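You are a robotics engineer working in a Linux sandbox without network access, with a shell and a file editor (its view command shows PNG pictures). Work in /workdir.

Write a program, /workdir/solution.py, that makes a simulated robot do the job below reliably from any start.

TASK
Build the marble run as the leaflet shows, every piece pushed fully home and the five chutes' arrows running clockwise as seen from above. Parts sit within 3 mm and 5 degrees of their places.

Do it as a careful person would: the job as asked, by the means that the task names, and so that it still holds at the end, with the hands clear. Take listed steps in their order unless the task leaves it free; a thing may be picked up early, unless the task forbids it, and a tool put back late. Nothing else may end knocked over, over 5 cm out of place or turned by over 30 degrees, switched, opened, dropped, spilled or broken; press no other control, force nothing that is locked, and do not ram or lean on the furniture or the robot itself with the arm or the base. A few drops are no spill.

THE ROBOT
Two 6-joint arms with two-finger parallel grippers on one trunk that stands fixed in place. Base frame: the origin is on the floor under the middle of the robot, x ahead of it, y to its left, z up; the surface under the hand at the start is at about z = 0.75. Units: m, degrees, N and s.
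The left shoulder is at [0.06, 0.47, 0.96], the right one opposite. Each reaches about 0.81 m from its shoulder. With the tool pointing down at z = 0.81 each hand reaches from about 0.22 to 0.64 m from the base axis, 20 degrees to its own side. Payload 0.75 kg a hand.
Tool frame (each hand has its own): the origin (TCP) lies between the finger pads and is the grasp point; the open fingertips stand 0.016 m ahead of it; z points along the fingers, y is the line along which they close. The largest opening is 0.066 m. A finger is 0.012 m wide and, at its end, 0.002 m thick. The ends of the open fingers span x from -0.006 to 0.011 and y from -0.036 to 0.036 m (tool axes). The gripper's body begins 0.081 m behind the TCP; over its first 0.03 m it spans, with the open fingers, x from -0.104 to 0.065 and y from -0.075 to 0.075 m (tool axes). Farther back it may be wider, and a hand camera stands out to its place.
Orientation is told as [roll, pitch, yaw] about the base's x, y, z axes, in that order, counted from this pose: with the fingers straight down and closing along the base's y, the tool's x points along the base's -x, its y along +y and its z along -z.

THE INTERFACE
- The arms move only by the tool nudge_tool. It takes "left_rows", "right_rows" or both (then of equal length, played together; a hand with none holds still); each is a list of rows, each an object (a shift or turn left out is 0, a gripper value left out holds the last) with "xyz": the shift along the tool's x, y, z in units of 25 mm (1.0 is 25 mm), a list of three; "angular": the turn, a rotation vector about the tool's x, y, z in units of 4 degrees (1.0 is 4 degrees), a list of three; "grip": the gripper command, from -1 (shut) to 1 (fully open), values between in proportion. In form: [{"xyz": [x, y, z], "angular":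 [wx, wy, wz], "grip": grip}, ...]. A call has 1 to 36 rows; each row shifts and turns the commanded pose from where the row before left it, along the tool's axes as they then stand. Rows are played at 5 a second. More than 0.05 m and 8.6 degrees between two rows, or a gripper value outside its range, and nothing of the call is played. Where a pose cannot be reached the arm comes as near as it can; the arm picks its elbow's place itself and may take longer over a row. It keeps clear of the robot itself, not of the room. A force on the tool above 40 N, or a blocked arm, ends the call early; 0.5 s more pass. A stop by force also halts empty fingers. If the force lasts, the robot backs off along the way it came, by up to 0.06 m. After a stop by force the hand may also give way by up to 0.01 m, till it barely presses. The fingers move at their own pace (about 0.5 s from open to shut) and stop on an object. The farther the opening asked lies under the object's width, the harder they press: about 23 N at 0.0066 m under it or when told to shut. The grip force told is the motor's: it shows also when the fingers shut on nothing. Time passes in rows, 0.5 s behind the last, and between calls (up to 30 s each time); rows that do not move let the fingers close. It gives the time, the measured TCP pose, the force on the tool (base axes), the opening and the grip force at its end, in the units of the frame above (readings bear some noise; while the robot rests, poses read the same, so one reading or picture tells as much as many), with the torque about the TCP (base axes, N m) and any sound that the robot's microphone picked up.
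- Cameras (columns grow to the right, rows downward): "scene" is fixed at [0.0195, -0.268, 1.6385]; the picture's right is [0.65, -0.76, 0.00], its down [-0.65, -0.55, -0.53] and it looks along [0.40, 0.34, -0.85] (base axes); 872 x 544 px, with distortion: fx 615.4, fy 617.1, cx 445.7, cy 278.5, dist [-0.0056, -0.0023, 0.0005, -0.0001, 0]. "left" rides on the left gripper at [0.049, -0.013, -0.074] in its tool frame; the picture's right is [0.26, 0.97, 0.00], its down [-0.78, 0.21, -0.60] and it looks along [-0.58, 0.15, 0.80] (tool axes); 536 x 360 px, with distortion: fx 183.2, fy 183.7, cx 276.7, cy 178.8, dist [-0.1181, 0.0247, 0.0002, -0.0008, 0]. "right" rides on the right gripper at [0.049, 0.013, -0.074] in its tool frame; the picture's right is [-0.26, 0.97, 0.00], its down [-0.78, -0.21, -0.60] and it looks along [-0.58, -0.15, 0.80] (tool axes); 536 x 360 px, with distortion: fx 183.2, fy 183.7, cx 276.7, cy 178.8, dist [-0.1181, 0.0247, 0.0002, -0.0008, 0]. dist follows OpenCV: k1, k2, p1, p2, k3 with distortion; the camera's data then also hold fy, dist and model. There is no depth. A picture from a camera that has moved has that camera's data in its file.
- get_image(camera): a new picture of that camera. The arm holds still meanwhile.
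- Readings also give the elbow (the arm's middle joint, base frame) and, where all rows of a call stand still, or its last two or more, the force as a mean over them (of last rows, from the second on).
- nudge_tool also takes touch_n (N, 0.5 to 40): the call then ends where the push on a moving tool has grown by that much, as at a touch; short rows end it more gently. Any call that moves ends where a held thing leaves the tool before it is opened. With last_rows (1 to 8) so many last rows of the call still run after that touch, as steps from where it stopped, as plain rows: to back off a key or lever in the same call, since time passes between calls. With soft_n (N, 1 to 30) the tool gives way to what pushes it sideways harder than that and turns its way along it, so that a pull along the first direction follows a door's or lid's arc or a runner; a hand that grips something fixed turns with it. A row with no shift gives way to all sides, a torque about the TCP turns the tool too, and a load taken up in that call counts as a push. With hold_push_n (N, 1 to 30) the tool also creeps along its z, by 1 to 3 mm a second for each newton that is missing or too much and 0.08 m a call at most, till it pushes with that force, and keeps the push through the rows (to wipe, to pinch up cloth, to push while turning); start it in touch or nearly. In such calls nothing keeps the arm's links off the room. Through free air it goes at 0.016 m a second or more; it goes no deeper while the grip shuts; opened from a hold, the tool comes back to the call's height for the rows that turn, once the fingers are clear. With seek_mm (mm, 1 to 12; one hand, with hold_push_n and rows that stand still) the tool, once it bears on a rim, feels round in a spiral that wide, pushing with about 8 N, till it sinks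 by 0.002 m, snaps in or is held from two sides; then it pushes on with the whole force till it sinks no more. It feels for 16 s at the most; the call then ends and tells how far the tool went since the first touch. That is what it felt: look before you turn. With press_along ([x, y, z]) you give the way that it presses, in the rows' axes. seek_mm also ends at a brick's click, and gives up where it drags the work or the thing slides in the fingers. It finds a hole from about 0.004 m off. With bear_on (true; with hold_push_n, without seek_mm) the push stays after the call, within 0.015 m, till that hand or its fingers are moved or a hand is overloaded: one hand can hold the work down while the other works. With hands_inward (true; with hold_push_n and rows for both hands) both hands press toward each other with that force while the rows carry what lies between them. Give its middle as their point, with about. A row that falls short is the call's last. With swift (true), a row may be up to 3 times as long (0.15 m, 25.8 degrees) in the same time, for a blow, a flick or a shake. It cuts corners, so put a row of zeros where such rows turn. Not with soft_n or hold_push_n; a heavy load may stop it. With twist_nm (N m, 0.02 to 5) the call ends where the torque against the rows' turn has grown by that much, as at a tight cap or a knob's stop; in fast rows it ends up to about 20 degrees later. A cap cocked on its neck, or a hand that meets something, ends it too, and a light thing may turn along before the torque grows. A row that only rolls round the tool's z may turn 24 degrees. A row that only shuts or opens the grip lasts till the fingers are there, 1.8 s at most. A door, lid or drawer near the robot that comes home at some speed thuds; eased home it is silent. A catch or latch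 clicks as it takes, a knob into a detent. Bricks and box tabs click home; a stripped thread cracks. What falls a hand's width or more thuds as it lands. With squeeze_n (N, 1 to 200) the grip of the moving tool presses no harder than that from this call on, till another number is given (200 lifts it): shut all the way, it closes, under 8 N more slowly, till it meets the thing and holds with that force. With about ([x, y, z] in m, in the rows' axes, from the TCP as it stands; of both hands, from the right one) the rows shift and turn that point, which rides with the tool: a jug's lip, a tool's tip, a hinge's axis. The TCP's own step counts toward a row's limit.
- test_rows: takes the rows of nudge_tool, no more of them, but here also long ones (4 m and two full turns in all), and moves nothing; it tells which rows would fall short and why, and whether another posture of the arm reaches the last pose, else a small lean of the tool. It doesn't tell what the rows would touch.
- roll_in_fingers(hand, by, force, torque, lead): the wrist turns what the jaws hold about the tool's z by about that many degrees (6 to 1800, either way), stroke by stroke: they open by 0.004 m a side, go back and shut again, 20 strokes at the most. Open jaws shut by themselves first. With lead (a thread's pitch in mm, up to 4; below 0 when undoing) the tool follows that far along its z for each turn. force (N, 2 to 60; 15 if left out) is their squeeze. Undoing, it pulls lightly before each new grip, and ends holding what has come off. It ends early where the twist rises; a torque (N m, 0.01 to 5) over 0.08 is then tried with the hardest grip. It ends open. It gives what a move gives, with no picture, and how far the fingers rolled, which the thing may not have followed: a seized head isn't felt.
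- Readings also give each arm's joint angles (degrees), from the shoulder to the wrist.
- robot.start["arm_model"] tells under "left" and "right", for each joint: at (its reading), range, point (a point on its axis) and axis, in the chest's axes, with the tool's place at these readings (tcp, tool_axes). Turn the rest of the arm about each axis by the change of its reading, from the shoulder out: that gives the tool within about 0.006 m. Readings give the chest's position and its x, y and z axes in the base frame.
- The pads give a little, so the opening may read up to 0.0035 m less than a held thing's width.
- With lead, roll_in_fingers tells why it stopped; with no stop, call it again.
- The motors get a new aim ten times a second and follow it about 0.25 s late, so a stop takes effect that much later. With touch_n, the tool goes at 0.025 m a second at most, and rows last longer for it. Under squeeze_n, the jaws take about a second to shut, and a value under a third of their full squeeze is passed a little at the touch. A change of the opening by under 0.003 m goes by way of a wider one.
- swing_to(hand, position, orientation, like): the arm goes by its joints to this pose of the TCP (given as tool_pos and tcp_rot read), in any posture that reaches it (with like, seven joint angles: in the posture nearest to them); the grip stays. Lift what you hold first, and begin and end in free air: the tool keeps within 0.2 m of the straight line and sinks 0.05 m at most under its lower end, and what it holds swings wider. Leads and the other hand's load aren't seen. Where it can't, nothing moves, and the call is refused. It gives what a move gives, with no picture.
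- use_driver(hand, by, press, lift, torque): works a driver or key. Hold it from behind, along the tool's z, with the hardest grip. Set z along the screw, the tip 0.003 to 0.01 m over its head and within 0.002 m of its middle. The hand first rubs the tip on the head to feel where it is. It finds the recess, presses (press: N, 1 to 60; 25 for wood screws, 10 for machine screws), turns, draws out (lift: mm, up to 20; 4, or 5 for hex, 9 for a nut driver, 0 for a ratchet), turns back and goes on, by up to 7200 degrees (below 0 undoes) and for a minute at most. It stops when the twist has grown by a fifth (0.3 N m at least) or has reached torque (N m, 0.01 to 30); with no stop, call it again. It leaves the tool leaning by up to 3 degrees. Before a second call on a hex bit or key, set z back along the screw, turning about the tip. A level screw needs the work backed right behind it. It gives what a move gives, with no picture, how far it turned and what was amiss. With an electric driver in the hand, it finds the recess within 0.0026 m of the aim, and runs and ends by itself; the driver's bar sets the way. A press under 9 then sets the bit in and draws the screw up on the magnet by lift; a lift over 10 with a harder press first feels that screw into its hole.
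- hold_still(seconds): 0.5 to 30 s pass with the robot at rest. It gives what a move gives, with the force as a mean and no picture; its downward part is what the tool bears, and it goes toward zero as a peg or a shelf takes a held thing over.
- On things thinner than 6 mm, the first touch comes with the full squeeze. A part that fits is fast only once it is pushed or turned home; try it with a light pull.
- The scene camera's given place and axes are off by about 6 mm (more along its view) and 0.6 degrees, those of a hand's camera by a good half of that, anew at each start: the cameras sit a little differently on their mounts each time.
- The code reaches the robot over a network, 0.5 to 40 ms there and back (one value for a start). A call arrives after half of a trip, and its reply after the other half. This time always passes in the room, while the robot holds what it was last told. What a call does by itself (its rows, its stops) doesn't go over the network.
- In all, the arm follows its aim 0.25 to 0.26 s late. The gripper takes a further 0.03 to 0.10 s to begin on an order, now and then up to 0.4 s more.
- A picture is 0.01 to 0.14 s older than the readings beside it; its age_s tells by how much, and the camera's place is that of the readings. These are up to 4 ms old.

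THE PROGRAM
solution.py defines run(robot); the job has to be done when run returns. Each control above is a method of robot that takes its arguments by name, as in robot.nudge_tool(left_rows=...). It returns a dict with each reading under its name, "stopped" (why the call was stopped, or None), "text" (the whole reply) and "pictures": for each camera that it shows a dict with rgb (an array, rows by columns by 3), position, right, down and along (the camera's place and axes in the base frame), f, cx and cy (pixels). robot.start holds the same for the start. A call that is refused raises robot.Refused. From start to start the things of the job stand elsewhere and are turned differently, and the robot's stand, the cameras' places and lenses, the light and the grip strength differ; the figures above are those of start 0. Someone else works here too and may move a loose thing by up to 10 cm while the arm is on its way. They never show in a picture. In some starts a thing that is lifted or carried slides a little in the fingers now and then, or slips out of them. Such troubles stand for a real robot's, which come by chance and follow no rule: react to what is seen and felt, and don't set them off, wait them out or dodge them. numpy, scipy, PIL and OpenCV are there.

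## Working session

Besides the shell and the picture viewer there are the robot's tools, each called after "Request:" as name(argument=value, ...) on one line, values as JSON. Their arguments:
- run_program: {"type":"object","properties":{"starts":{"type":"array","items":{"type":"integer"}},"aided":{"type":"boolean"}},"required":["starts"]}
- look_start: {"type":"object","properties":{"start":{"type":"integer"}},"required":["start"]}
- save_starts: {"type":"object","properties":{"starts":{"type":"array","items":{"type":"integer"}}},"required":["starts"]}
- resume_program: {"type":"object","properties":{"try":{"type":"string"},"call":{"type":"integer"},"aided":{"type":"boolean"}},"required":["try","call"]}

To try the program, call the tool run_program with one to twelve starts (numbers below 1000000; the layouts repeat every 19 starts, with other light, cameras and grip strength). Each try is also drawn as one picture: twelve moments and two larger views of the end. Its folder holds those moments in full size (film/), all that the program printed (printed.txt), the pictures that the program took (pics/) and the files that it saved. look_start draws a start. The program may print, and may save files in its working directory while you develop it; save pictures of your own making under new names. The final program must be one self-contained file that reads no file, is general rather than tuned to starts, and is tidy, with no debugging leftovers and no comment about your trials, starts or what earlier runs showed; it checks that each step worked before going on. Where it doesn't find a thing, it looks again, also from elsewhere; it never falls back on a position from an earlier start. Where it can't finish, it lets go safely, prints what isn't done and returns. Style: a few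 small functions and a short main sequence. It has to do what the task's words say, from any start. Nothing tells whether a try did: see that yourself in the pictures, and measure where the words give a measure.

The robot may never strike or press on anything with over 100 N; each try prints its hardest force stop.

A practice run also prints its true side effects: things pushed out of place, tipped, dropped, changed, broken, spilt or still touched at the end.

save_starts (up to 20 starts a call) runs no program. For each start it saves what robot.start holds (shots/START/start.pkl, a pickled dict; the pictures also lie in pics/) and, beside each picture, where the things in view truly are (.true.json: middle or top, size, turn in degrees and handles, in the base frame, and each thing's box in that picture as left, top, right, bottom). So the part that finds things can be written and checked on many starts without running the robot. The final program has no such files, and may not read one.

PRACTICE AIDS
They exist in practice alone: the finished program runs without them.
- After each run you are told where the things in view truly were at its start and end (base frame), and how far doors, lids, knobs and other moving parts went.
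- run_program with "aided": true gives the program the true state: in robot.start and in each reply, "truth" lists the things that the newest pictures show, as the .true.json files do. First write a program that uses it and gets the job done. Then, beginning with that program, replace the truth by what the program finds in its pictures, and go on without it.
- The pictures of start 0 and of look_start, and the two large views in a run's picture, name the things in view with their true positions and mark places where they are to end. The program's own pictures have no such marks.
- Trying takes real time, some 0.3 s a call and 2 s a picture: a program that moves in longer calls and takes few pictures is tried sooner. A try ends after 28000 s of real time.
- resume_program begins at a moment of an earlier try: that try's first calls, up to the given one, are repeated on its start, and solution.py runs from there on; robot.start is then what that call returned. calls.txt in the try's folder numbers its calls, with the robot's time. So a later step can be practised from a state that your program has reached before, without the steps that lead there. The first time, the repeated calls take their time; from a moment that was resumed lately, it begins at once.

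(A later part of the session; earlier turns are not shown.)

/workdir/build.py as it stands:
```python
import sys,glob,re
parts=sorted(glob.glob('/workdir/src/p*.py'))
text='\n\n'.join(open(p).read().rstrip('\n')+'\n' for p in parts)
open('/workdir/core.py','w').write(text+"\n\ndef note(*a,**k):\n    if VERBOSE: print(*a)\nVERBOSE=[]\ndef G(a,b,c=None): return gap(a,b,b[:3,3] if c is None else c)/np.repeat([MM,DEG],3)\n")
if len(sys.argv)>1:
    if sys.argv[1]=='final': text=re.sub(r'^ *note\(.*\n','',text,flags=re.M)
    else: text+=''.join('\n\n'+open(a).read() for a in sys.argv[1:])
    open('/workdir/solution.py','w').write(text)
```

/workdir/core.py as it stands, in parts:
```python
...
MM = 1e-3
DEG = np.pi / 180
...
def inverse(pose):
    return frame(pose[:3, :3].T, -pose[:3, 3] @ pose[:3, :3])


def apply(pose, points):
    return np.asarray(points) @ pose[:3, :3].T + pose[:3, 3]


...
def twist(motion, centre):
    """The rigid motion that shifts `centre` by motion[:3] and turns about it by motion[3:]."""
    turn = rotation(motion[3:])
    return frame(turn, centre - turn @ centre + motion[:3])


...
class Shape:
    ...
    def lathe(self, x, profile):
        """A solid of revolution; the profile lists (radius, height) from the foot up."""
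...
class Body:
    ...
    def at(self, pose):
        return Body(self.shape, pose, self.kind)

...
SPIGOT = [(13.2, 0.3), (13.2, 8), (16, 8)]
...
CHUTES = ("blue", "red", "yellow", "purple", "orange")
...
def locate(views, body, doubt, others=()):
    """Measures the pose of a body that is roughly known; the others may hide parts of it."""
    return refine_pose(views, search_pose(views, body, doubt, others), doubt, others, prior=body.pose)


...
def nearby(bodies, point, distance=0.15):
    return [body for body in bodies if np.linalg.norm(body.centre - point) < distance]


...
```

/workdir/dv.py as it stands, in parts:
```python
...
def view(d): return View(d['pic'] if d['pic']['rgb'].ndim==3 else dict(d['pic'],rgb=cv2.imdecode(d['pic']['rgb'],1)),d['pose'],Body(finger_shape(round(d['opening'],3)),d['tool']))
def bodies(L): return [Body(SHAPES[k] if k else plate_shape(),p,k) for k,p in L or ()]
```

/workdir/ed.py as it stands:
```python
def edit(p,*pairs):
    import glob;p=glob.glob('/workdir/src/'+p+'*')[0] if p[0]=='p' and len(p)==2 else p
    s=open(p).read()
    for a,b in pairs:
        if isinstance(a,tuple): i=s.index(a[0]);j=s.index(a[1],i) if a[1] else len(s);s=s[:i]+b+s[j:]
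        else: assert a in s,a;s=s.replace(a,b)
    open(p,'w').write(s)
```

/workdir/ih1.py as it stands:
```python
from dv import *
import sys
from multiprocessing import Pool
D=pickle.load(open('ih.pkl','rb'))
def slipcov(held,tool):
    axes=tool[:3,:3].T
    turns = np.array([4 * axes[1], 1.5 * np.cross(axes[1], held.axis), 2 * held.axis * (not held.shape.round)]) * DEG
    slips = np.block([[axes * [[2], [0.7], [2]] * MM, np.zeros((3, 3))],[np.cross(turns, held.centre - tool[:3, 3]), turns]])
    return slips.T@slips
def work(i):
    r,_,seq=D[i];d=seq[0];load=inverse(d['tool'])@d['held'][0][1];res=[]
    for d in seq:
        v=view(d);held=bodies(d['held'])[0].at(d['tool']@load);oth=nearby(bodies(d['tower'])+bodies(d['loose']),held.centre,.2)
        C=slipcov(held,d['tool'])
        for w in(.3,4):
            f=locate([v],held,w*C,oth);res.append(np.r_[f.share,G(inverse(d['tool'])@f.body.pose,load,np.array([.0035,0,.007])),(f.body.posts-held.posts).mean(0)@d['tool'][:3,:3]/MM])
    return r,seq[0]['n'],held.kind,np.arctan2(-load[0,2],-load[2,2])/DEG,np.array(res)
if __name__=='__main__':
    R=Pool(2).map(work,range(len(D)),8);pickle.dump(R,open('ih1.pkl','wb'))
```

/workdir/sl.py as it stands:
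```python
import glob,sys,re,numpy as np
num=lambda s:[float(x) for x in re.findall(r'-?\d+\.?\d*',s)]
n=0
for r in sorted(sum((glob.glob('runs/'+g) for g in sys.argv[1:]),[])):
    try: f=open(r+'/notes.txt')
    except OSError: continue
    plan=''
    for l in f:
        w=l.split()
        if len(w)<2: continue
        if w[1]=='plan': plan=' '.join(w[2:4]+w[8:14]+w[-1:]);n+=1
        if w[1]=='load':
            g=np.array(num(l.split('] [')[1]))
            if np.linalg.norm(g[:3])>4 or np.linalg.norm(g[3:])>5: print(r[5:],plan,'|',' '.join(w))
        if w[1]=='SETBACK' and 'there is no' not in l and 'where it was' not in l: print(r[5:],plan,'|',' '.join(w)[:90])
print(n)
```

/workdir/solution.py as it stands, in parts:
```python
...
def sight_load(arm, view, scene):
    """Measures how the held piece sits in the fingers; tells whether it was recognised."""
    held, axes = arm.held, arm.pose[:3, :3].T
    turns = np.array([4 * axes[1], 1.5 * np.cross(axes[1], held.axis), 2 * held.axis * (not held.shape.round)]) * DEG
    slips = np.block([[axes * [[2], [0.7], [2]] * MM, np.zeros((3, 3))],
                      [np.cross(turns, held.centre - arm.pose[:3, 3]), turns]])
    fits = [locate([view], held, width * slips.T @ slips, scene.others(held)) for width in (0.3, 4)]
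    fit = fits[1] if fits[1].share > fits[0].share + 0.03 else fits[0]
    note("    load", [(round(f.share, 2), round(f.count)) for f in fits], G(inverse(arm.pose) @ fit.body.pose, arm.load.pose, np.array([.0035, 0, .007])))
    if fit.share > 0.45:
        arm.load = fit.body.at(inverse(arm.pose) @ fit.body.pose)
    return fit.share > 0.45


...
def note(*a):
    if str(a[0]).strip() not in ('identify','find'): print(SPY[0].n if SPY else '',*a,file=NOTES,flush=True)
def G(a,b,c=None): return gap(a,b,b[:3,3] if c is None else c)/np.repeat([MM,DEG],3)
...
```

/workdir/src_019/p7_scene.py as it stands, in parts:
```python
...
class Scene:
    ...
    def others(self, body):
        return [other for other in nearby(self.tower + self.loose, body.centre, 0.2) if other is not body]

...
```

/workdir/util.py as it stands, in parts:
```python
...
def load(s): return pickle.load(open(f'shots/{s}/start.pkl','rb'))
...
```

```bash
cd /workdir && cat dv.py ed.py && cat > ih6.py <<'EOF'
"""usage: ih6.py policy [slide_mm turn_deg]: spigot error after two looks, against the narrow unperturbed fit"""
from dv import *
import sys,core
from multiprocessing import Pool
from ih1 import slipcov,D
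D=[x for x in D if len(x[2])==2 and not (x[0]=='021_start3' and x[2][0]['n']>210)]
slide,turn=(map(float,sys.argv[1:3]) if len(sys.argv)>2 else (0,0))
if slide or turn: D=D[::3]
def dist(a,b): return np.linalg.norm(a.posts-b.posts,axis=1).max()/MM
def narrow(v,held,g,C,o): return locate([v],held,.3*C,o)
def old(v,held,g,C,o):
    a,b=(locate([v],held,w*C,o) for w in(.3,4));return b if b.share>a.share+.03 else a
def jump(v,held,g,C,o):
    F=[locate([v],held,w*C,o) for w in(.3,4)]
    return F[1] if F[1].share-F[0].share>min(.02+.025*dist(F[0].body,F[1].body),.22) else F[0]
def anchor(v,held,g,C,o):
    F=[locate([v],b,w*C,o) for b,w in((g,.3),(held,.3),(held,4))]
    return max(F,key=lambda f:f.share-min(.025*dist(f.body,F[0].body),.22))
P=(old,jump,anchor)
def work(i):
    r,_,seq=D[i];d=seq[0];h=bodies(d['held'])[0];t=d['tool']
    s=np.sign(np.cross(h.centre-t[:3,3],-Z)@t[:3,1]) if not h.shape.round else (-1)**i
    hp=h.at(inverse(twist(np.r_[-slide*MM*Z,s*turn*DEG*t[:3,1]],apply(t,[.0035,0,.007])))@h.pose)
    V=[view(d) for d in seq];out=[]
    for pol,start in[(narrow,h)]+[(p,hp) for p in P]:
        g=load=inverse(t)@start.pose;low=1
        for d,v in zip(seq,V):
            held=h.at(d['tool']@load);o=nearby(bodies(d['tower'])+bodies(d['loose']),held.centre,.2)
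            f=pol(v,held,h.at(d['tool']@g),slipcov(held,d['tool']),o);low=min(low,f.share);load=inverse(d['tool'])@f.body.pose
        out.append((f.body,low))
    e=[b.posts-out[0][0].posts for b,_ in out[1:]]
    return r,seq[0]['n'],h.kind,np.array([[np.linalg.norm(x[:,:2],axis=1).max()/MM,abs(x[:,2]).max()/MM,low] for x,(_,low) in zip(e,out[1:])]),out[0][1]
if __name__=='__main__':
    R=Pool(2).map(work,range(len(D)),8);np.set_printoptions(precision=1)
    for k in('tube','dish','chute','funnel','spire'):
        E=np.array([r[3] for r in R if (r[2] if r[2] not in CHUTES else 'chute')==k]);s=f'{k:6} {len(E):3}'
        for j,p in enumerate(P):
            ok=E[:,j,2]>.45;e=E[ok,j];s+=f' | {p.__name__} refused {(~ok).sum():2} lat>2 {(e[:,0]>2).sum():2} lat>4 {(e[:,0]>4).sum():2} z>3 {(e[:,1]>3).sum():2}'
        print(s)
    if not slide and not turn:
        for r in R:
            if r[3][:,:2].max()>2.5: print(r[0],r[1],r[2],round(r[4],2),r[3].round(2).tolist())
EOF
python build.py && time OMP_NUM_THREADS=1 python ih6.py
```

```text
from core import *
import pickle
np.set_printoptions(suppress=True,precision=2,linewidth=220,legacy="1.25")
def draw(v,bodies,z=2,crop=None,gamma=.8,col=(0,255,255),cover=False):
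    im=(255*(v.picture['rgb'][:,:,::-1]/255.)**gamma).astype(np.uint8)
    if cover: im[v.covered>0,2]=120
    im=cv2.resize(im,None,fx=z,fy=z,interpolation=cv2.INTER_CUBIC)
    for b in bodies:
        for u in (v.edges(b,[o for o in bodies if o is not b])[0]+.5)*z-.5: cv2.circle(im,tuple(np.round(u).astype(int)),1 if z>1.5 else 0,col,-1)
    if crop is not None:
        x,y,w,h=[int(round(a*z)) for a in crop];im=np.pad(im,((h,h),(w,w),(0,0)))[y+h:y+2*h,x+w:x+2*w]
    return im
def sheet(ims,n,name='v/a.png'):
    H=max(i.shape[0] for i in ims);W=max(i.shape[1] for i in ims)
    ims=[np.pad(i,((0,H-i.shape[0]),(0,W-i.shape[1]),(0,0))) for i in ims];ims+=[ims[0]*0]*(-len(ims)%n)
    cv2.imwrite(name,np.vstack([np.hstack(ims[i:i+n]) for i in range(0,len(ims),n)]))
def kind_of(name):
    for k in list(CHUTES)+['tube','dish','funnel','spire']:
        if k in name: return k
def truth_body(t):
    k=kind_of(t['name']);R=rotation(Z*t['yaw']*DEG)
    return Body(SHAPES[k],frame(R,t['centre']-R@[.04085*(k=='dish'),0,.022]),k)
def logs(path):
    f=open(path if path.endswith('pkl') else f'runs/{path}/log.pkl','rb');L=[]
    while True:
        try: L.append(pickle.load(f))
        except EOFError: return L
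def view(d): return View(d['pic'] if d['pic']['rgb'].ndim==3 else dict(d['pic'],rgb=cv2.imdecode(d['pic']['rgb'],1)),d['pose'],Body(finger_shape(round(d['opening'],3)),d['tool']))
def bodies(L): return [Body(SHAPES[k] if k else plate_shape(),p,k) for k,p in L or ()]
def edit(p,*pairs):
    import glob;p=glob.glob('/workdir/src/'+p+'*')[0] if p[0]=='p' and len(p)==2 else p
    s=open(p).read()
    for a,b in pairs:
        if isinstance(a,tuple): i=s.index(a[0]);j=s.index(a[1],i) if a[1] else len(s);s=s[:i]+b+s[j:]
        else: assert a in s,a;s=s.replace(a,b)
    open(p,'w').write(s)
tube   426 | old refused  0 lat>2  3 lat>4  2 z>3  1 | jump refused  0 lat>2  1 lat>4  0 z>3  0 | anchor refused  0 lat>2  3 lat>4  1 z>3  0
dish    43 | old refused  0 lat>2  0 lat>4  0 z>3  0 | jump refused  0 lat>2  0 lat>4  0 z>3  0 | anchor refused  0 lat>2  0 lat>4  0 z>3  0
chute  210 | old refused  0 lat>2  1 lat>4  0 z>3  0 | jump refused  0 lat>2  0 lat>4  0 z>3  0 | anchor refused  0 lat>2  0 lat>4  0 z>3  0
funnel  41 | old refused  0 lat>2  1 lat>4  0 z>3  0 | jump refused  0 lat>2  1 lat>4  0 z>3  0 | anchor refused  0 lat>2  1 lat>4  0 z>3  0
spire   45 | old refused  0 lat>2  2 lat>4  0 z>3  0 | jump refused  0 lat>2  2 lat>4  0 z>3  0 | anchor refused  0 lat>2  2 lat>4  0 z>3  0
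018_start53 412 spire 0.3 [[3.02, 0.9, 0.69], [3.02, 0.9, 0.69], [3.02, 0.9, 0.69]]
021_start191 433 orange 0.63 [[3.55, 0.09, 0.68], [0.0, 0.0, 0.63], [0.53, 0.23, 0.63]]
021_start196 360 tube 0.57 [[0.26, 0.01, 0.62], [0.0, 0.0, 0.57], [2.74, 2.31, 0.57]]
021_start53 409 spire 0.42 [[3.21, 0.0, 0.71], [3.21, 0.0, 0.71], [3.21, 0.0, 0.71]]
023_start200 351 tube 0.52 [[4.71, 1.31, 0.67], [0.0, 0.0, 0.52], [4.71, 1.31, 0.67]]
023_start205 382 tube 0.62 [[2.71, 0.84, 0.62], [2.71, 0.84, 0.62], [2.12, 0.74, 0.65]]
023_start213 450 funnel 0.71 [[3.23, 0.89, 0.71], [3.23, 0.89, 0.71], [3.23, 0.89, 0.71]]
023_start215 305 tube 0.54 [[14.31, 10.01, 0.69], [0.0, 0.0, 0.54], [0.27, 0.19, 0.54]]
real	1m31.561s
user	2m56.150s
sys	0m4.241s
```

```bash
cd /workdir && for a in "4 0" "8 0" "4 6" "10 10"; do echo "== $a"; OMP_NUM_THREADS=1 python ih6.py $a; done; python sl.py '0[12][0-9]*' 2>/dev/null | tail -40 | cut -c1-200
```

```text
== 4 0
tube   151 | old refused  0 lat>2  0 lat>4  0 z>3  0 | jump refused  0 lat>2  0 lat>4  0 z>3  0 | anchor refused  0 lat>2  0 lat>4  0 z>3  0
== 8 0
tube   151 | old refused  0 lat>2  6 lat>4  4 z>3  7 | jump refused  2 lat>2  3 lat>4  1 z>3  6 | anchor refused  1 lat>2  4 lat>4  2 z>3  5
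== 4 6
tube   151 | old refused  0 lat>2  4 lat>4  2 z>3  3 | jump refused  1 lat>2  1 lat>4  1 z>3  0 | anchor refused  0 lat>2  2 lat>4  2 z>3  2
== 10 10
tube   151 | old refused  5 lat>2  6 lat>4  6 z>3  5 | jump refused  5 lat>2  7 lat>4  6 z>3  5 | anchor refused  6 lat>2  6 lat>4  6 z>3  5
014_start13 spire left hold 0 tilt 53 az 45 SEAT | 757 SETBACK the arm fell short
014_start16 purple left hold 0 tilt 20 az 0 SEAT | 388 SETBACK stopped in row 14 (left hand): the held thing left the tool; the commanded pos
014_start16 funnel left hold 0 tilt 41 az 0 SEAT | 573 SETBACK no funnel piece within reach
017_start1 spire right hold 0 tilt 47 az 315 SEAT | 437 load [(0.52, 48), (0.61, 46)] [ 0.1 0.3 0.2 0.5 -6. -0.5]
017_start10 spire left hold 0 tilt 20 az 135 SEAT | 467 SETBACK the spire piece doesn't go in
017_start10 spire left hold 0 tilt 20 az 135 SEAT | 546 SETBACK the spire piece doesn't go in
017_start10 spire left hold 0 tilt 20 az 135 SEAT | 615 load [(0.61, 41), (0.73, 41)] [ 3.3 -1.1 -3.1 0.7 -1. -0. ]
017_start10 spire left hold 0 tilt 20 az 135 SEAT | 623 SETBACK the spire piece doesn't go in
017_start10 spire left hold 0 tilt 20 az 135 SEAT | 625 load [(0.35, 37), (0.93, 35)] [-4.4 1. 3.9 1.6 -6.1 -0.1]
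017_start11 red right hold 1 tilt 20 az 195 SEAT | 219 SETBACK stopped in row 9 (right hand): the held thing left the tool; the commanded pos
017_start14 spire left hold 0 tilt 28 az 60 SEAT | 479 load [(0.6, 45), (0.64, 45)] [ 0.6 -0.1 -2.2 -0.1 -5.8 0. ]
017_start2 purple left hold 0 tilt 28 az 345 SEAT | 353 SETBACK found no way to fetch the next tube piece
017_start3 spire right hold 0 tilt 41 az 0 SEAT | 404 load [(0.54, 46), (0.62, 46)] [ 0.7 0.4 -0.4 -0.2 -5.2 0.2]
017_start4 spire right hold 0 tilt 28 az 255 SEAT | 407 load [(0.61, 44), (0.84, 43)] [ 1.1 0. -1.5 0.5 -5.8 -0.3]
017_start4 spire right hold 0 tilt 28 az 255 SEAT | 417 load [(0.44, 45), (0.5, 40)] [ 4.1 -0.6 8.4 0.1 -7.4 -0. ]
017_start9 spire right hold 0 tilt 35 az 285 SEAT | 469 SETBACK the spire piece doesn't go in
018_start38 tube right hold 0 tilt 0 az 0 1.0 | 244 load [(0.88, 51), (0.94, 50)] [ 0.9 -0. 4.6 -0.1 -1.2 -0. ]
018_start40 tube left hold 2 tilt 130s az 255 0.0 | 66 load [(0.61, 38), (0.94, 34)] [-5.3 0.2 1. -1. 5. -1.4]
018_start52 funnel left hold 0 tilt 75 az 285 SEAT | 464 SETBACK stopped in row 9 (left hand): the held thing left the tool; the commanded pose
018_start53 spire right hold 0 tilt 28 az 0 SEAT | 412 load [(0.6, 43), (0.69, 42)] [ 0.4 0. -0.8 0.1 -5.6 -0. ]
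018_start59 tube left hold 2 tilt -130s az 90 0.0 | 93 load [(0.34, 48), (0.96, 44)] [ 0.5 0.4 3.2 5.9 2.3 -6.8]
021_start196 blue left hold 0 tilt -10 az 210 1.0 | 187 SETBACK stopped in row 12 (left hand): the held thing left the tool; the commanded pos
021_start196 tube right hold 0 tilt 47 az 270 SEAT | 362 load [(0.58, 71), (0.7, 73)] [ 0.8 0.4 -2.7 0.7 -5.3 -0.8]
021_start3 red right hold 4 tilt 20 az 195 SEAT | 218 load [(0.23, 134), (0.54, 133)] [ 6.8 0.4 14.2 -0.9 13.1 0.9]
021_start3 red right hold 4 tilt 20 az 195 SEAT | 229 SETBACK the red piece isn't seen to be home
021_start3 tube right hold 0 tilt 28 az 240 SEAT | 278 SETBACK the tower isn't as expected
021_start3 tube right hold 0 tilt 62 az 270 SEAT | 723 SETBACK too many tries without headway
021_start7 spire right hold 0 tilt 35 az 240 SEAT | 399 load [(0.57, 46), (0.69, 45)] [ 1. 0.2 -1.9 0.9 -5.3 -0.7]
023_start200 tube left hold 0 tilt 47 az 0 SEAT | 228 load [(0.5, 73), (0.55, 72)] [-1.7 0.4 3.1 -0.1 5.4 0.1]
023_start200 tube left hold 0 tilt 47 az 0 SEAT | 230 load [(0.62, 72), (0.72, 74)] [ 0.7 -0.2 -2.5 -0.6 -5.2 0.8]
023_start200 tube right hold 0 tilt 41 az 180 SEAT | 351 load [(0.52, 70), (0.67, 71)] [ 1. 0.5 -5.3 -1.5 2.4 1.3]
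023_start203 spire right hold 0 tilt 35 az 330 SEAT | 404 load [(0.36, 45), (0.63, 43)] [ 0.4 -0.4 -1.9 -1.2 -4.8 0.9]
023_start213 spire right hold 0 tilt 28 az 240 SEAT | 429 load [(0.56, 45), (0.75, 44)] [ 1.9 0.2 1.4 0.9 -7.7 -0.5]
023_start215 tube right hold 0 tilt 47 az 240 SEAT | 305 load [(0.54, 74), (0.69, 68)] [ 0.5 2.4 -8.1 0.8 -0.9 -0.8]
023_start215 tube right hold 0 tilt 47 az 240 SEAT | 307 load [(0.3, 64), (0.76, 66)] [ 2.3 -0.3 -8.7 2.2 -2.7 -2.3]
023_start215 tube right hold 0 tilt 47 az 240 SEAT | 315 load [(0.43, 64), (0.71, 66)] [ 0.9 0.4 -6.5 1.9 -2.6 -1.8]
023_start215 tube right hold 0 tilt 47 az 240 SEAT | 323 SETBACK a pose is out of reach
023_start215 tube right hold 0 tilt 47 az 240 SEAT | 332 SETBACK stopped in row 1 (right hand): the force on the tool passed its limit at 40 N 
023_start215 tube right hold 0 tilt 47 az 240 SEAT | 334 load [(0.19, 73), (0.27, 70)] [ 3.4 1.8 -1.1 -2.7 0.4 2.2]
980Traceback (most recent call last):
  File "/workdir/ih6.py", line 38, in <module>
    ok=E[:,j,2]>.45;e=E[ok,j];s+=f' | {p.__name__} refused {(~ok).sum():2} lat>2 {(e[:,0]>2).sum():2} lat>4 {(e[:,0]>4).sum():2} z>3 {(e[:,1]>3).sum():2}'
       ~^^^^^^^
IndexError: too many indices for array: array is 1-dimensional, but 3 were indexed
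Traceback (most recent call last):
  File "/workdir/ih6.py", line 38, in <module>
    ok=E[:,j,2]>.45;e=E[ok,j];s+=f' | {p.__name__} refused {(~ok).sum():2} lat>2 {(e[:,0]>2).sum():2} lat>4 {(e[:,0]>4).sum():2} z>3 {(e[:,1]>3).sum():2}'
       ~^^^^^^^
IndexError: too many indices for array: array is 1-dimensional, but 3 were indexed
Traceback (most recent call last):
  File "/workdir/ih6.py", line 38, in <module>
    ok=E[:,j,2]>.45;e=E[ok,j];s+=f' | {p.__name__} refused {(~ok).sum():2} lat>2 {(e[:,0]>2).sum():2} lat>4 {(e[:,0]>4).sum():2} z>3 {(e[:,1]>3).sum():2}'
       ~^^^^^^^
IndexError: too many indices for array: array is 1-dimensional, but 3 were indexed
Traceback (most recent call last):
  File "/workdir/ih6.py", line 38, in <module>
    ok=E[:,j,2]>.45;e=E[ok,j];s+=f' | {p.__name__} refused {(~ok).sum():2} lat>2 {(e[:,0]>2).sum():2} lat>4 {(e[:,0]>4).sum():2} z>3 {(e[:,1]>3).sum():2}'
       ~^^^^^^^
IndexError: too many indices for array: array is 1-dimensional, but 3 were indexed
```

```bash
cd /workdir && sed -i 's/D=D\[::3\]/D=[D[i] for i in np.random.default_rng(1).permutation(len(D))[:300]]/' ih6.py && python - <<'EOF'
from ed import edit
edit('p2',("return shape.lathe(0, SPIGOT + [(16, 18.5), (1.7, 44)])","return shape.lathe(0, [(12.8, 0.3), (12.8, 7.5), (16, 7.5), (16, 19.3), (2.1, 44)])"))
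EOF
python build.py; for a in "0 0" "8 0" "10 10"; do echo "== $a"; OMP_NUM_THREADS=1 python ih6.py $a; done
```

```text
== 0 0
tube   426 | old refused  0 lat>2  3 lat>4  2 z>3  1 | jump refused  0 lat>2  1 lat>4  0 z>3  0 | anchor refused  0 lat>2  3 lat>4  1 z>3  0
dish    43 | old refused  0 lat>2  0 lat>4  0 z>3  0 | jump refused  0 lat>2  0 lat>4  0 z>3  0 | anchor refused  0 lat>2  0 lat>4  0 z>3  0
chute  210 | old refused  0 lat>2  1 lat>4  0 z>3  0 | jump refused  0 lat>2  0 lat>4  0 z>3  0 | anchor refused  0 lat>2  0 lat>4  0 z>3  0
funnel  41 | old refused  0 lat>2  1 lat>4  0 z>3  0 | jump refused  0 lat>2  1 lat>4  0 z>3  0 | anchor refused  0 lat>2  1 lat>4  0 z>3  0
spire   45 | old refused  0 lat>2  1 lat>4  1 z>3  0 | jump refused  0 lat>2  0 lat>4  0 z>3  0 | anchor refused  0 lat>2  0 lat>4  0 z>3  0
021_start191 433 orange 0.63 [[3.55, 0.09, 0.68], [0.0, 0.0, 0.63], [0.53, 0.23, 0.63]]
021_start196 360 tube 0.57 [[0.26, 0.01, 0.62], [0.0, 0.0, 0.57], [2.74, 2.31, 0.57]]
023_start200 351 tube 0.52 [[4.71, 1.31, 0.67], [0.0, 0.0, 0.52], [4.71, 1.31, 0.67]]
023_start205 382 tube 0.62 [[2.71, 0.84, 0.62], [2.71, 0.84, 0.62], [2.12, 0.74, 0.65]]
023_start213 450 funnel 0.71 [[3.23, 0.89, 0.71], [3.23, 0.89, 0.71], [3.23, 0.89, 0.71]]
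023_start215 305 tube 0.54 [[14.31, 10.01, 0.69], [0.0, 0.0, 0.54], [0.27, 0.19, 0.54]]
023_start215 477 spire 0.42 [[7.86, 2.01, 0.57], [1.1, 0.13, 0.54], [1.1, 0.13, 0.54]]
== 8 0
tube   164 | old refused  0 lat>2  8 lat>4  6 z>3 10 | jump refused  2 lat>2  6 lat>4  4 z>3 12 | anchor refused  2 lat>2  7 lat>4  5 z>3 13
dish    17 | old refused  0 lat>2  0 lat>4  0 z>3  0 | jump refused  0 lat>2  5 lat>4  1 z>3  2 | anchor refused  0 lat>2  7 lat>4  5 z>3  7
chute   86 | old refused  0 lat>2  1 lat>4  1 z>3  1 | jump refused  0 lat>2 13 lat>4  1 z>3  4 | anchor refused  1 lat>2 26 lat>4  4 z>3 22
funnel  13 | old refused  0 lat>2  0 lat>4  0 z>3  0 | jump refused  0 lat>2  0 lat>4  0 z>3  0 | anchor refused  0 lat>2  0 lat>4  0 z>3  0
spire   20 | old refused  0 lat>2  0 lat>4  0 z>3  0 | jump refused  0 lat>2  1 lat>4  0 z>3  1 | anchor refused  0 lat>2  1 lat>4  0 z>3  1
== 10 10
tube   164 | old refused  9 lat>2 13 lat>4 12 z>3 13 | jump refused 11 lat>2 12 lat>4 10 z>3  9 | anchor refused 11 lat>2 13 lat>4 10 z>3 11
dish    17 | old refused  0 lat>2  0 lat>4  0 z>3  0 | jump refused  0 lat>2  0 lat>4  0 z>3  0 | anchor refused  0 lat>2  0 lat>4  0 z>3  0
chute   86 | old refused  0 lat>2  2 lat>4  1 z>3  1 | jump refused  0 lat>2  2 lat>4  1 z>3  1 | anchor refused  0 lat>2  2 lat>4  1 z>3  1
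funnel  13 | old refused  4 lat>2  1 lat>4  0 z>3  0 | jump refused  4 lat>2  1 lat>4  0 z>3  0 | anchor refused  4 lat>2  1 lat>4  1 z>3  0
spire   20 | old refused  0 lat>2  1 lat>4  0 z>3  0 | jump refused  0 lat>2  1 lat>4  0 z>3  0 | anchor refused  0 lat>2  1 lat>4  0 z>3  0
```

```bash
cd /workdir && python - <<'EOF'
from ed import edit
edit('ih6.py',(("def anchor","def work"),'''def count(v,held,g,C,o):
    F=[locate([v],held,w*C,o) for w in(.3,4)]
    return F[1] if (F[1].share-F[0].share)*F[1].count>min(1+1.5*dist(F[0].body,F[1].body),12) else F[0]
def count2(v,held,g,C,o):
    F=[locate([v],held,w*C,o) for w in(.3,4)]
    return F[1] if (F[1].share-F[0].share)>.03+held.shape.round*min(.025*dist(F[0].body,F[1].body),.15) else F[0]
P=(old,count,count2)
'''))
EOF
for a in "0 0" "8 0" "10 10"; do echo "== $a"; OMP_NUM_THREADS=1 python ih6.py $a; done
```

```text
== 0 0
tube   426 | old refused  0 lat>2  3 lat>4  2 z>3  1 | count refused  0 lat>2  1 lat>4  1 z>3  0 | count2 refused  0 lat>2  1 lat>4  0 z>3  0
dish    43 | old refused  0 lat>2  0 lat>4  0 z>3  0 | count refused  0 lat>2  0 lat>4  0 z>3  0 | count2 refused  0 lat>2  0 lat>4  0 z>3  0
chute  210 | old refused  0 lat>2  1 lat>4  0 z>3  0 | count refused  0 lat>2  1 lat>4  0 z>3  0 | count2 refused  0 lat>2  1 lat>4  0 z>3  0
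funnel  41 | old refused  0 lat>2  1 lat>4  0 z>3  0 | count refused  0 lat>2  1 lat>4  0 z>3  0 | count2 refused  0 lat>2  0 lat>4  0 z>3  0
spire   45 | old refused  0 lat>2  1 lat>4  1 z>3  0 | count refused  0 lat>2  0 lat>4  0 z>3  0 | count2 refused  0 lat>2  0 lat>4  0 z>3  0
021_start191 433 orange 0.63 [[3.55, 0.09, 0.68], [3.55, 0.09, 0.68], [3.55, 0.09, 0.68]]
023_start200 351 tube 0.52 [[4.71, 1.31, 0.67], [4.71, 1.31, 0.67], [0.0, 0.0, 0.52]]
023_start205 304 yellow 0.77 [[0.0, 0.0, 0.77], [0.23, 2.61, 0.79], [0.0, 0.0, 0.77]]
023_start205 382 tube 0.62 [[2.71, 0.84, 0.62], [0.07, 0.0, 0.65], [2.71, 0.84, 0.62]]
023_start213 450 funnel 0.71 [[3.23, 0.89, 0.71], [3.23, 0.89, 0.71], [0.0, 0.0, 0.71]]
023_start215 305 tube 0.54 [[14.31, 10.01, 0.69], [0.0, 0.0, 0.54], [0.0, 0.0, 0.54]]
023_start215 477 spire 0.42 [[7.86, 2.01, 0.57], [1.1, 0.13, 0.54], [1.1, 0.13, 0.54]]
== 8 0
tube   164 | old refused  0 lat>2  8 lat>4  6 z>3 10 | count refused  2 lat>2  6 lat>4  4 z>3 11 | count2 refused  2 lat>2  6 lat>4  4 z>3 12
dish    17 | old refused  0 lat>2  0 lat>4  0 z>3  0 | count refused  0 lat>2  0 lat>4  0 z>3  0 | count2 refused  0 lat>2  0 lat>4  0 z>3  0
chute   86 | old refused  0 lat>2  1 lat>4  1 z>3  1 | count refused  0 lat>2  1 lat>4  0 z>3  1 | count2 refused  0 lat>2  1 lat>4  1 z>3  1
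funnel  13 | old refused  0 lat>2  0 lat>4  0 z>3  0 | count refused  0 lat>2  0 lat>4  0 z>3  0 | count2 refused  0 lat>2  0 lat>4  0 z>3  0
spire   20 | old refused  0 lat>2  0 lat>4  0 z>3  0 | count refused  0 lat>2  1 lat>4  0 z>3  1 | count2 refused  0 lat>2  1 lat>4  0 z>3  1
== 10 10
tube   164 | old refused  9 lat>2 13 lat>4 12 z>3 13 | count refused 10 lat>2 12 lat>4 10 z>3 10 | count2 refused 10 lat>2 13 lat>4 11 z>3 10
dish    17 | old refused  0 lat>2  0 lat>4  0 z>3  0 | count refused  0 lat>2  0 lat>4  0 z>3  0 | count2 refused  0 lat>2  0 lat>4  0 z>3  0
chute   86 | old refused  0 lat>2  2 lat>4  1 z>3  1 | count refused  0 lat>2  2 lat>4  1 z>3  1 | count2 refused  0 lat>2  2 lat>4  1 z>3  1
funnel  13 | old refused  4 lat>2  1 lat>4  0 z>3  0 | count refused  4 lat>2  1 lat>4  0 z>3  0 | count2 refused  4 lat>2  1 lat>4  0 z>3  0
spire   20 | old refused  0 lat>2  1 lat>4  0 z>3  0 | count refused  0 lat>2  1 lat>4  0 z>3  0 | count2 refused  0 lat>2  1 lat>4  0 z>3  0
```

```bash
cd /workdir && python - <<'EOF'
from ed import edit
edit('p9',(("    fits = [locate([view], held, width","    if fit.share > 0.45:\n        arm.load"),
'''    near, far = (locate([view], held, width * slips.T @ slips, scene.others(held)) for width in (0.3, 4))
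    # A round piece has few edges, so a far-off match has to be clearly the better one.
    margin = 0.03 + held.shape.round * min(0.025 * np.linalg.norm(far.body.posts - near.body.posts) / MM, 0.15)
    fit = far if far.share > near.share + margin else near
    note("    load", [(round(f.share, 2), round(f.count)) for f in (near, far)], G(inverse(arm.pose) @ fit.body.pose, arm.load.pose, np.array([.0035, 0, .007])))
'''))
EOF
python build.py final; awk 'length>120' solution.py; python lint.py; grep -n "note\|G(" solution.py; wc solution.py; cat src/p5_survey.py src/p6_pieces.py src/p7_scene.py
```

```text
unused def run
1640 lines 171 functions
 1639  9411 75749 solution.py
# -------------------------------------------------------------------- survey

BOARD_TOP, DESK_TOP = 0.756, 0.750
# Tool poses for looking, about the base plate: x, y toward the arm, z, azimuth toward the arm, tilt.
LOOKING_POSES = [
    (-0.05, 0.06, 0.27, -50, 10), (-0.12, 0.03, 0.15, -5, 25), (-0.08, 0.08, 0.12, -45, 25),
    (-0.01, 0.12, 0.13, -85, 20), (0.03, 0.22, 0.2, -100, 5), (0.03, 0.28, 0.19, 0, 0), (-0.09, 0.32, 0.19, 25, -8),
    (-0.08, 0.16, 0.19, 5, -3), (-0.19, 0.12, 0.19, -15, -5), (-0.19, 0.30, 0.19, 0, -8)]


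def posture_near(arm, pose):
    """The posture for a pose, drawn toward the shoulder if need be; None if that doesn't help."""
    for pull in np.arange(0, 0.17, 0.008):
        nearer = shifted(pose, unit((arm.shoulder - pose[:3, 3]) * [1, 1, 0]) * pull)
        if arm.leeway(nearer) > 10 * DEG:
            return arm.joints_for(nearer)
    return None


def ground_grid(xs, ys, z, cell):
    x, y = np.meshgrid(np.arange(*xs, cell), np.arange(*ys, cell), indexing="ij")
    return np.stack([x, y, np.full_like(x, z)], -1)


def find_plate(view):
    """The rough pose of the wooden plate, from its colours; None if it isn't in full view."""
    grid = ground_grid((0.25, 0.85), (-0.45, 0.45), BOARD_TOP + 0.016, 2 * MM)
    wood, red, board = (view.sample(view.mask(c), view.pixels(grid)) for c in ("wood", "red", "board"))
    board_around = 1.6 * cv2.blur(board, (100, 100)) - cv2.blur(board, (78, 78))
    score = cv2.blur(wood + red / 2, (78, 78)) * board_around.clip(0, 0.3)
    centre = grid.reshape(-1, 3)[score.argmax()]
    near = np.linalg.norm(grid - centre, axis=2) < 0.115
    tab = (red > 0.5) & (np.linalg.norm(grid - centre, axis=2) < 0.085)
    if score.max() < 0.17 or tab.sum() < 100:
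        return None
    face = cv2.morphologyEx((((wood > 0.5) & near) | tab).astype(np.uint8), cv2.MORPH_OPEN, np.ones((3, 3)))
    (x, y), size, angle = cv2.minAreaRect(grid[face > 0][:, :2].astype(np.float32))
    if not 0.135 < min(size) <= max(size) < 0.19:
        return None
    quarters = np.round((heading(centre - grid[tab].mean(0)) / DEG - angle) / 90)
    return frame(rotation((angle + 90 * quarters) * DEG * Z), (x, y, BOARD_TOP))


def seek_plate(arms):
    """Looks for the base plate from one place after another."""
    for (x, y), arm in itertools.product([(0.44, 0.18), (0.5, 0.25), (0.36, 0.1), (0.56, 0.3)], arms):
        arm.follow([posture_near(arm, frame(tool_axes(-arm.side * 60 * DEG, 0), (x, arm.side * y, 1.08)))])
        plate = find_plate(arm.look())
        arm.follow([REST])
        if plate is not None:
            return plate
    raise Setback("the base plate isn't in sight")


def tour(arm, scene, shift=(0, 0, 0)):
    """Takes pictures from the looking poses that are free; returns the views with their postures."""
    shots, heights = {}, scene.heights()
    for x, y, z, azimuth, tilt in LOOKING_POSES:
        spot = frame(tool_axes(arm.side * azimuth * DEG, tilt * DEG), (x, arm.side * y, z))
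        posture = posture_near(arm, shifted(scene.board.pose @ spot, shift))
        for q in [] if posture is None else ladder(arm, posture):
            if path_clearance(arm, [q, q], heights) > 15 * MM:
                arm.follow(plan_route(arm, q, heights), opening=WIDE)
                shots[arm.look()] = arm.q
                break
    park(arm, scene)
    return shots


def calibrate(arm, scene, landmark):
    """Learns an arm's errors from pictures of a landmark and of its own fingers; returns the views."""
    shots, arm.sightings = tour(arm, scene), {}
    pictures = [view.picture for view in shots]
    blend = View(dict(pictures[0], rgb=np.mean([picture["rgb"] for picture in pictures], 0)), arm.mount, None)
    arm.sight(blend, None, Body(finger_outline(arm.opening), np.eye(4)), spread(0.3, 0.3))
    for view, q in 2 * list(shots.items()):
        arm.sight(view, q, landmark, spread(0.25, 0.06))
    note("calibrated", arm.name, len(shots), len(arm.sightings), blend in arm.sightings, (arm.errors[:6] / DEG).round(1), (arm.errors[6:9] / MM).round())
    if blend not in arm.sightings or len(arm.sightings) < 6:
        raise Setback(f"the {arm.name} arm doesn't recognise the base plate")
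    for view, q in shots.items():
        view.pose = arm.camera_at(q)
    return list(shots)


def survey(arms):
    """Calibrates the arms by the plate on its board, or else by the plate alone, and finds the pieces."""
    scene = Scene(seek_plate(arms))
    try:
        tours = [calibrate(arm, scene, Body(add_board(plate_shape()), scene.plate.pose)) for arm in arms]
    except Setback:
        for arm in arms:
            park(arm, scene)
        scene.plate = scene.plate.at(seek_plate(arms))
        tours = [calibrate(arm, scene, scene.plate) for arm in arms]
    scene.trunk = scene.trunk.at(arms[0].foot)
    scene.loose += find_pieces(sum(tours, []), scene)
    return scene
# ------------------------------------------------------------ finding pieces

CELL = 4 * MM


def colour_share(views, body, others):
    """How much of the body, where it is in view, shows its colour."""
    points, hits = apply(body.pose, body.shape.core[::2]), [np.zeros(1)]
    for view in views:
        hits.append(view.sample(view.mask(body.kind), view.pixels(points)[None])[0][view.shows(points, others)])
    return np.concatenate(hits).mean()


def colour_votes(views, grid, known):
    """For each colour and grid point, the share of the views that show that colour there."""
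    votes = np.zeros((len(COLOURS) + 1, *grid.shape[:2]), np.float32)
    for view in views:
        blocked = view.covered | view.silhouette(known)
        labels = view.sample(np.where(blocked, 255, view.labels), view.pixels(grid), 255, cv2.INTER_NEAREST)
        nearness = (0.25 / np.linalg.norm(grid - view.eye, axis=2)).clip(0, 1) ** 3
        votes += (labels == np.arange(len(votes))[:, None, None]) * nearness
    ground = votes[:3].sum(0)
    return {kind: own / (0.7 * (own + ground) + 0.3 * votes.sum(0) + 0.3) for kind, own in zip(COLOURS, votes[1:])}


def colour_patches(votes, grid, shape, count):
    """The centres and long directions of the strongest patches in a map of votes."""
    size = (np.ptp(shape.skin[:, 0]) / 2 + 4 * MM) * (1 if shape.round else 1.3)
    peaks = cv2.morphologyEx(votes, cv2.MORPH_TOPHAT, np.ones((int(2.4 * size / CELL),) * 2))
    votes = ((peaks - 0.25) / 0.4).clip(0, 1)
    for _ in range(count):
        strength = cv2.GaussianBlur(votes, (0, 0), size / CELL / 2.5)
        if strength.max() < 0.03:
            return
        centre = grid.reshape(-1, 3)[strength.argmax()]
        for _ in range(3):
            near = np.linalg.norm(grid - centre, axis=2) < size + CELL
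            centre = np.average(grid[near], 0, votes[near])
        yield centre, heading(np.linalg.eigh(np.cov(grid[near].T, aweights=votes[near], ddof=0))[1][:, 2])
        votes[near] = 0


def resting_poses(shape, centre, yaw):
    """The ways in which a piece may stand or lie around a centre."""
    for roll in shape.rests:
        turns = 2 if not shape.round else 12 if abs(np.sin(roll)) > 0.1 else 1
        for turn in np.arange(turns) * 2 * np.pi / turns:
            axes = rotation((yaw + turn) * Z) @ rotation(roll * X)
            yield frame(axes, centre - axes @ shape.middle)


def doubt_about(body, shift_mm, turn_deg):
    """A covariance for a body's pose, without the spin that a round piece doesn't show."""
    doubt = spread(shift_mm, turn_deg)
    if body.kind and body.shape.round:
        doubt[3:, 3:] -= np.outer(body.axis, body.axis) * (turn_deg * DEG) ** 2 * 0.9999
    return doubt


def best_views(views, centre, others, count=5):
    """The views that show a spot most freely and from nearest by."""
    points = centre + 14 * MM * circle(8)
    worth = [view.shows(points, others).mean() / np.linalg.norm(view.eye - centre) for view in views]
    return [views[i] for i in np.argsort(worth)[::-1][:count] if worth[i] > 1]


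def identify(views, kind, centre, yaw, others):
    """The best fitting pose of a piece near a centre, and how well it fits (0 to 1)."""
    views, shape = best_views(views, centre, others), SHAPES[kind]
    guesses = [Body(shape, pose, kind) for pose in resting_poses(shape, centre, yaw)]
    fits = [locate(views, body, doubt_about(body, 5, 6), others) for body in guesses[:len(shape.posts)]]
    if max(fit.share for fit in fits) < 0.82:
        rough = [refine_pose(views[:4], body, doubt_about(body, 6, 10), reaches=(7, 5, 3, 2)) for body in guesses]
        rough.sort(key=lambda fit: -fit.share)
        fits += [locate(views, fit.body, doubt_about(fit.body, 4, 6), others) for fit in rough[:3]]
    best = max(fits, key=lambda fit: fit.share + 0.03 * fit.body.axis[2])
    note("    identify", [(round(f.share, 2), round(f.body.axis[2], 1)) for f in fits])
    return best.body, best.share * min(1, 0.3 + colour_share(views, best.body, others)) * (best.count > 40)


def find_pieces(views, scene, storey=None):
    """Looks for the missing pieces around the board, or at a storey of the tower; returns those that it finds."""
    if storey is None:
        grid = apply(scene.board.pose, ground_grid((-0.32, 0.23), (-0.52, 0.52), 16 * MM, CELL))
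    else:
        grid = apply(scene.plate.pose, ground_grid((-0.14, 0.14), (-0.14, 0.14), (storey + 0.9) * STOREY, CELL))
    clear = Heights(scene.fixtures).around(grid)[0] < grid[..., 2]
    wanted, known, found = scene.missing, scene.tower[1:] + scene.loose, []
    votes = colour_votes(views, grid, known + [scene.leaflet])
    for kind in sorted(set(wanted), key=list(SHAPES).index):
        count, candidates = wanted.count(kind), []
        for centre, yaw in colour_patches(votes[kind] * clear, grid, SHAPES[kind], 2 * count + 3):
            sure = [body for body, quality in candidates if quality > 0.68]
            if len(sure) < count:
                others = nearby(known + found + sure, centre) + [scene.plate]
                candidates = distinct(candidates + [identify(views, kind, centre, yaw, others)], known + found)
                note("find", kind, centre / MM, [round(c[1], 2) for c in candidates])
        found += [body for body, quality in candidates[:count] if quality > 0.5]
    return found


def distinct(candidates, known):
    """The candidates, best first, without those that take the place of another."""
    kept = []
    for body, quality in sorted(candidates, key=lambda candidate: -candidate[1]):
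        if not nearby(known + [other for other, _ in kept], body.centre, 24 * MM):
            kept.append((body, quality))
    return kept


def nearby(bodies, point, distance=0.15):
    return [body for body in bodies if np.linalg.norm(body.centre - point) < distance]
# --------------------------------------------------------------------- scene

STOREY, SOCKET = 36 * MM, 8 * MM
FRONT_LEFT, FRONT_RIGHT, BACK_LEFT, BACK_RIGHT, MIDDLE = (-50, 50), (-50, -50), (50, 50), (50, -50), (0, 0)
# The leaflet's steps, one for each storey: the pieces with their sockets, from an arrow's tail to its head.
LEAFLET = [
    [("tube", BACK_LEFT), ("tube", BACK_RIGHT), ("dish", FRONT_LEFT, MIDDLE), ("tube", FRONT_RIGHT)],
    [("tube", BACK_LEFT), ("tube", BACK_RIGHT), ("blue", FRONT_RIGHT, FRONT_LEFT)],
    [("tube", BACK_LEFT), ("red", BACK_RIGHT, FRONT_RIGHT), ("tube", FRONT_LEFT)],
    [("yellow", BACK_LEFT, BACK_RIGHT), ("tube", FRONT_LEFT), ("tube", FRONT_RIGHT)],
    [("purple", FRONT_LEFT, BACK_LEFT), ("tube", FRONT_RIGHT)],
    [("orange", FRONT_RIGHT, FRONT_LEFT)],
    [("spire", FRONT_LEFT), ("funnel", FRONT_RIGHT)],
]
SEATS = [Body(SHAPES[kind], frame(rotation(heading(np.subtract(sockets[-1], sockets[0])) * Z),
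                                  np.r_[sockets[0], 0] * MM + (SOCKET + storey * STOREY) * Z)
              @ frame(origin=-SHAPES[kind].posts[0]), kind)
         for storey, step in enumerate(LEAFLET) for kind, *sockets in step]


class Heights:
    """A map of how high things stand. All that lies above it is free."""

    ORIGIN, STEP, SIZE = np.array([0.0, -0.7]), 2 * MM, np.array([450, 720])
    MARGINS_MM = np.array([0, 2, 4, 8, 12, 20])

    def __init__(self, bodies):
        tops = np.full(self.SIZE, DESK_TOP, np.float32)
        for body in bodies:
            window, footprint = self.footprint(body)
            np.maximum(tops[window], footprint, out=tops[window])
        discs = [cv2.getStructuringElement(cv2.MORPH_ELLIPSE, (margin + 1,) * 2) for margin in self.MARGINS_MM[1:]]
        self.maps = np.array([cv2.dilate(tops, disc).ravel() for disc in discs])

    @classmethod
    def cells(cls, points):
        return ((points[..., :2] - cls.ORIGIN) / cls.STEP + 0.5).astype(int).clip(0, cls.SIZE - 1)

    @classmethod
    @functools.lru_cache(80)
    def footprint(cls, body):
        cells = cls.cells(body.skin)
        window = tuple(slice(low, high + 1) for low, high in zip(cells.min(0), cells.max(0)))
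        xy, tops = np.moveaxis(np.mgrid[window], 0, -1) * cls.STEP + cls.ORIGIN, 0
        for planes in body.solids:
            planes = np.unique(planes, axis=0)
            rises = planes[:, 2] + 1e-9
            levels = -(xy @ planes[:, :2].T + planes[:, 3] - 0.3 * MM) / rises
            top = levels[..., rises > 0].min(-1)
            tops = np.maximum(tops, np.where(top >= levels[..., rises < 0].max(-1), top, 0))
        return window, tops.astype(np.float32)

    def around(self, points):
        """For each margin, the height of what stands that near to each point."""
        return self.maps.take(self.cells(points) @ [self.SIZE[1], 1], axis=1)

    def clearance(self, clouds):
        """The free distance, up to the widest margin, around each cloud of points."""
        above = (clouds[..., 2].astype(np.float32) - self.around(clouds)).min(-1)
        return above.clip(self.MARGINS_MM[:-1, None] * MM, self.MARGINS_MM[-1] * MM).min(0)


class Scene:
    """Where the tower, the loose pieces and the things around them are."""

    def __init__(self, plate):
        leaflet = Shape().block([(x, y, z) for x, z in ((109, -6), (109, 6), (290, 262), (307, 262), (307, -6))
                                 for y in (-355, 53)])
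        desk_things = Shape().box((180, 330), (50, 500), (-6, 22)).box((30, 330), (-600, -370), (-6, 18))
        trunk = Shape().box((-180, 178), (-600, 600), (700, 835))
        for y in (-470, 470):
            trunk.box((-40, 150), (y - 100, y + 100), (700, 920))
        self.plate, self.board = Body(plate_shape(), plate), Body(add_board(Shape()), plate)
        self.leaflet, self.desk_things = Body(leaflet, plate), Body(desk_things, plate)
        self.trunk = Body(trunk, np.eye(4))
        self.built, self.loose, self.bad_poses = [], [], []

    @property
    def fixtures(self):
        return [self.board, self.leaflet, self.desk_things, self.trunk]

    @staticmethod
    @functools.lru_cache(40)
    def placed(seat, plate):
        return seat.at(plate.pose @ seat.pose)

    @property
    def tower(self):
        return [self.plate] + [self.placed(seat, self.plate) for seat in SEATS if seat in self.built]

    @property
    def open_seats(self):
        return [self.placed(seat, self.plate) for seat in SEATS if seat not in self.built]

    def fill_next_seat(self):
        self.built.append(next(seat for seat in SEATS if seat not in self.built))

    def forget(self, piece):
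        self.loose = [other for other in self.loose if other is not piece]
        self.built = [seat for seat in self.built if self.placed(seat, self.plate) is not piece]

    @property
    def missing(self):
        """The kinds of the pieces that are still needed and whose places aren't known."""
        return list((Counter(b.kind for b in self.open_seats) - Counter(b.kind for b in self.loose)).elements())

    def others(self, body):
        return [other for other in nearby(self.tower + self.loose, body.centre, 0.2) if other is not body]

    def heights(self, without=None):
        return Heights([body for body in self.fixtures + self.tower + self.loose if body is not without])

    def move_tower(self, motion):
        """Follows the part of a motion that slides the plate on the board."""
        pose = motion @ self.plate.pose
        self.plate = self.plate.at(frame(rotation(heading(pose[:, 0]) * Z), (*pose[:2, 3], BOARD_TOP)))
```

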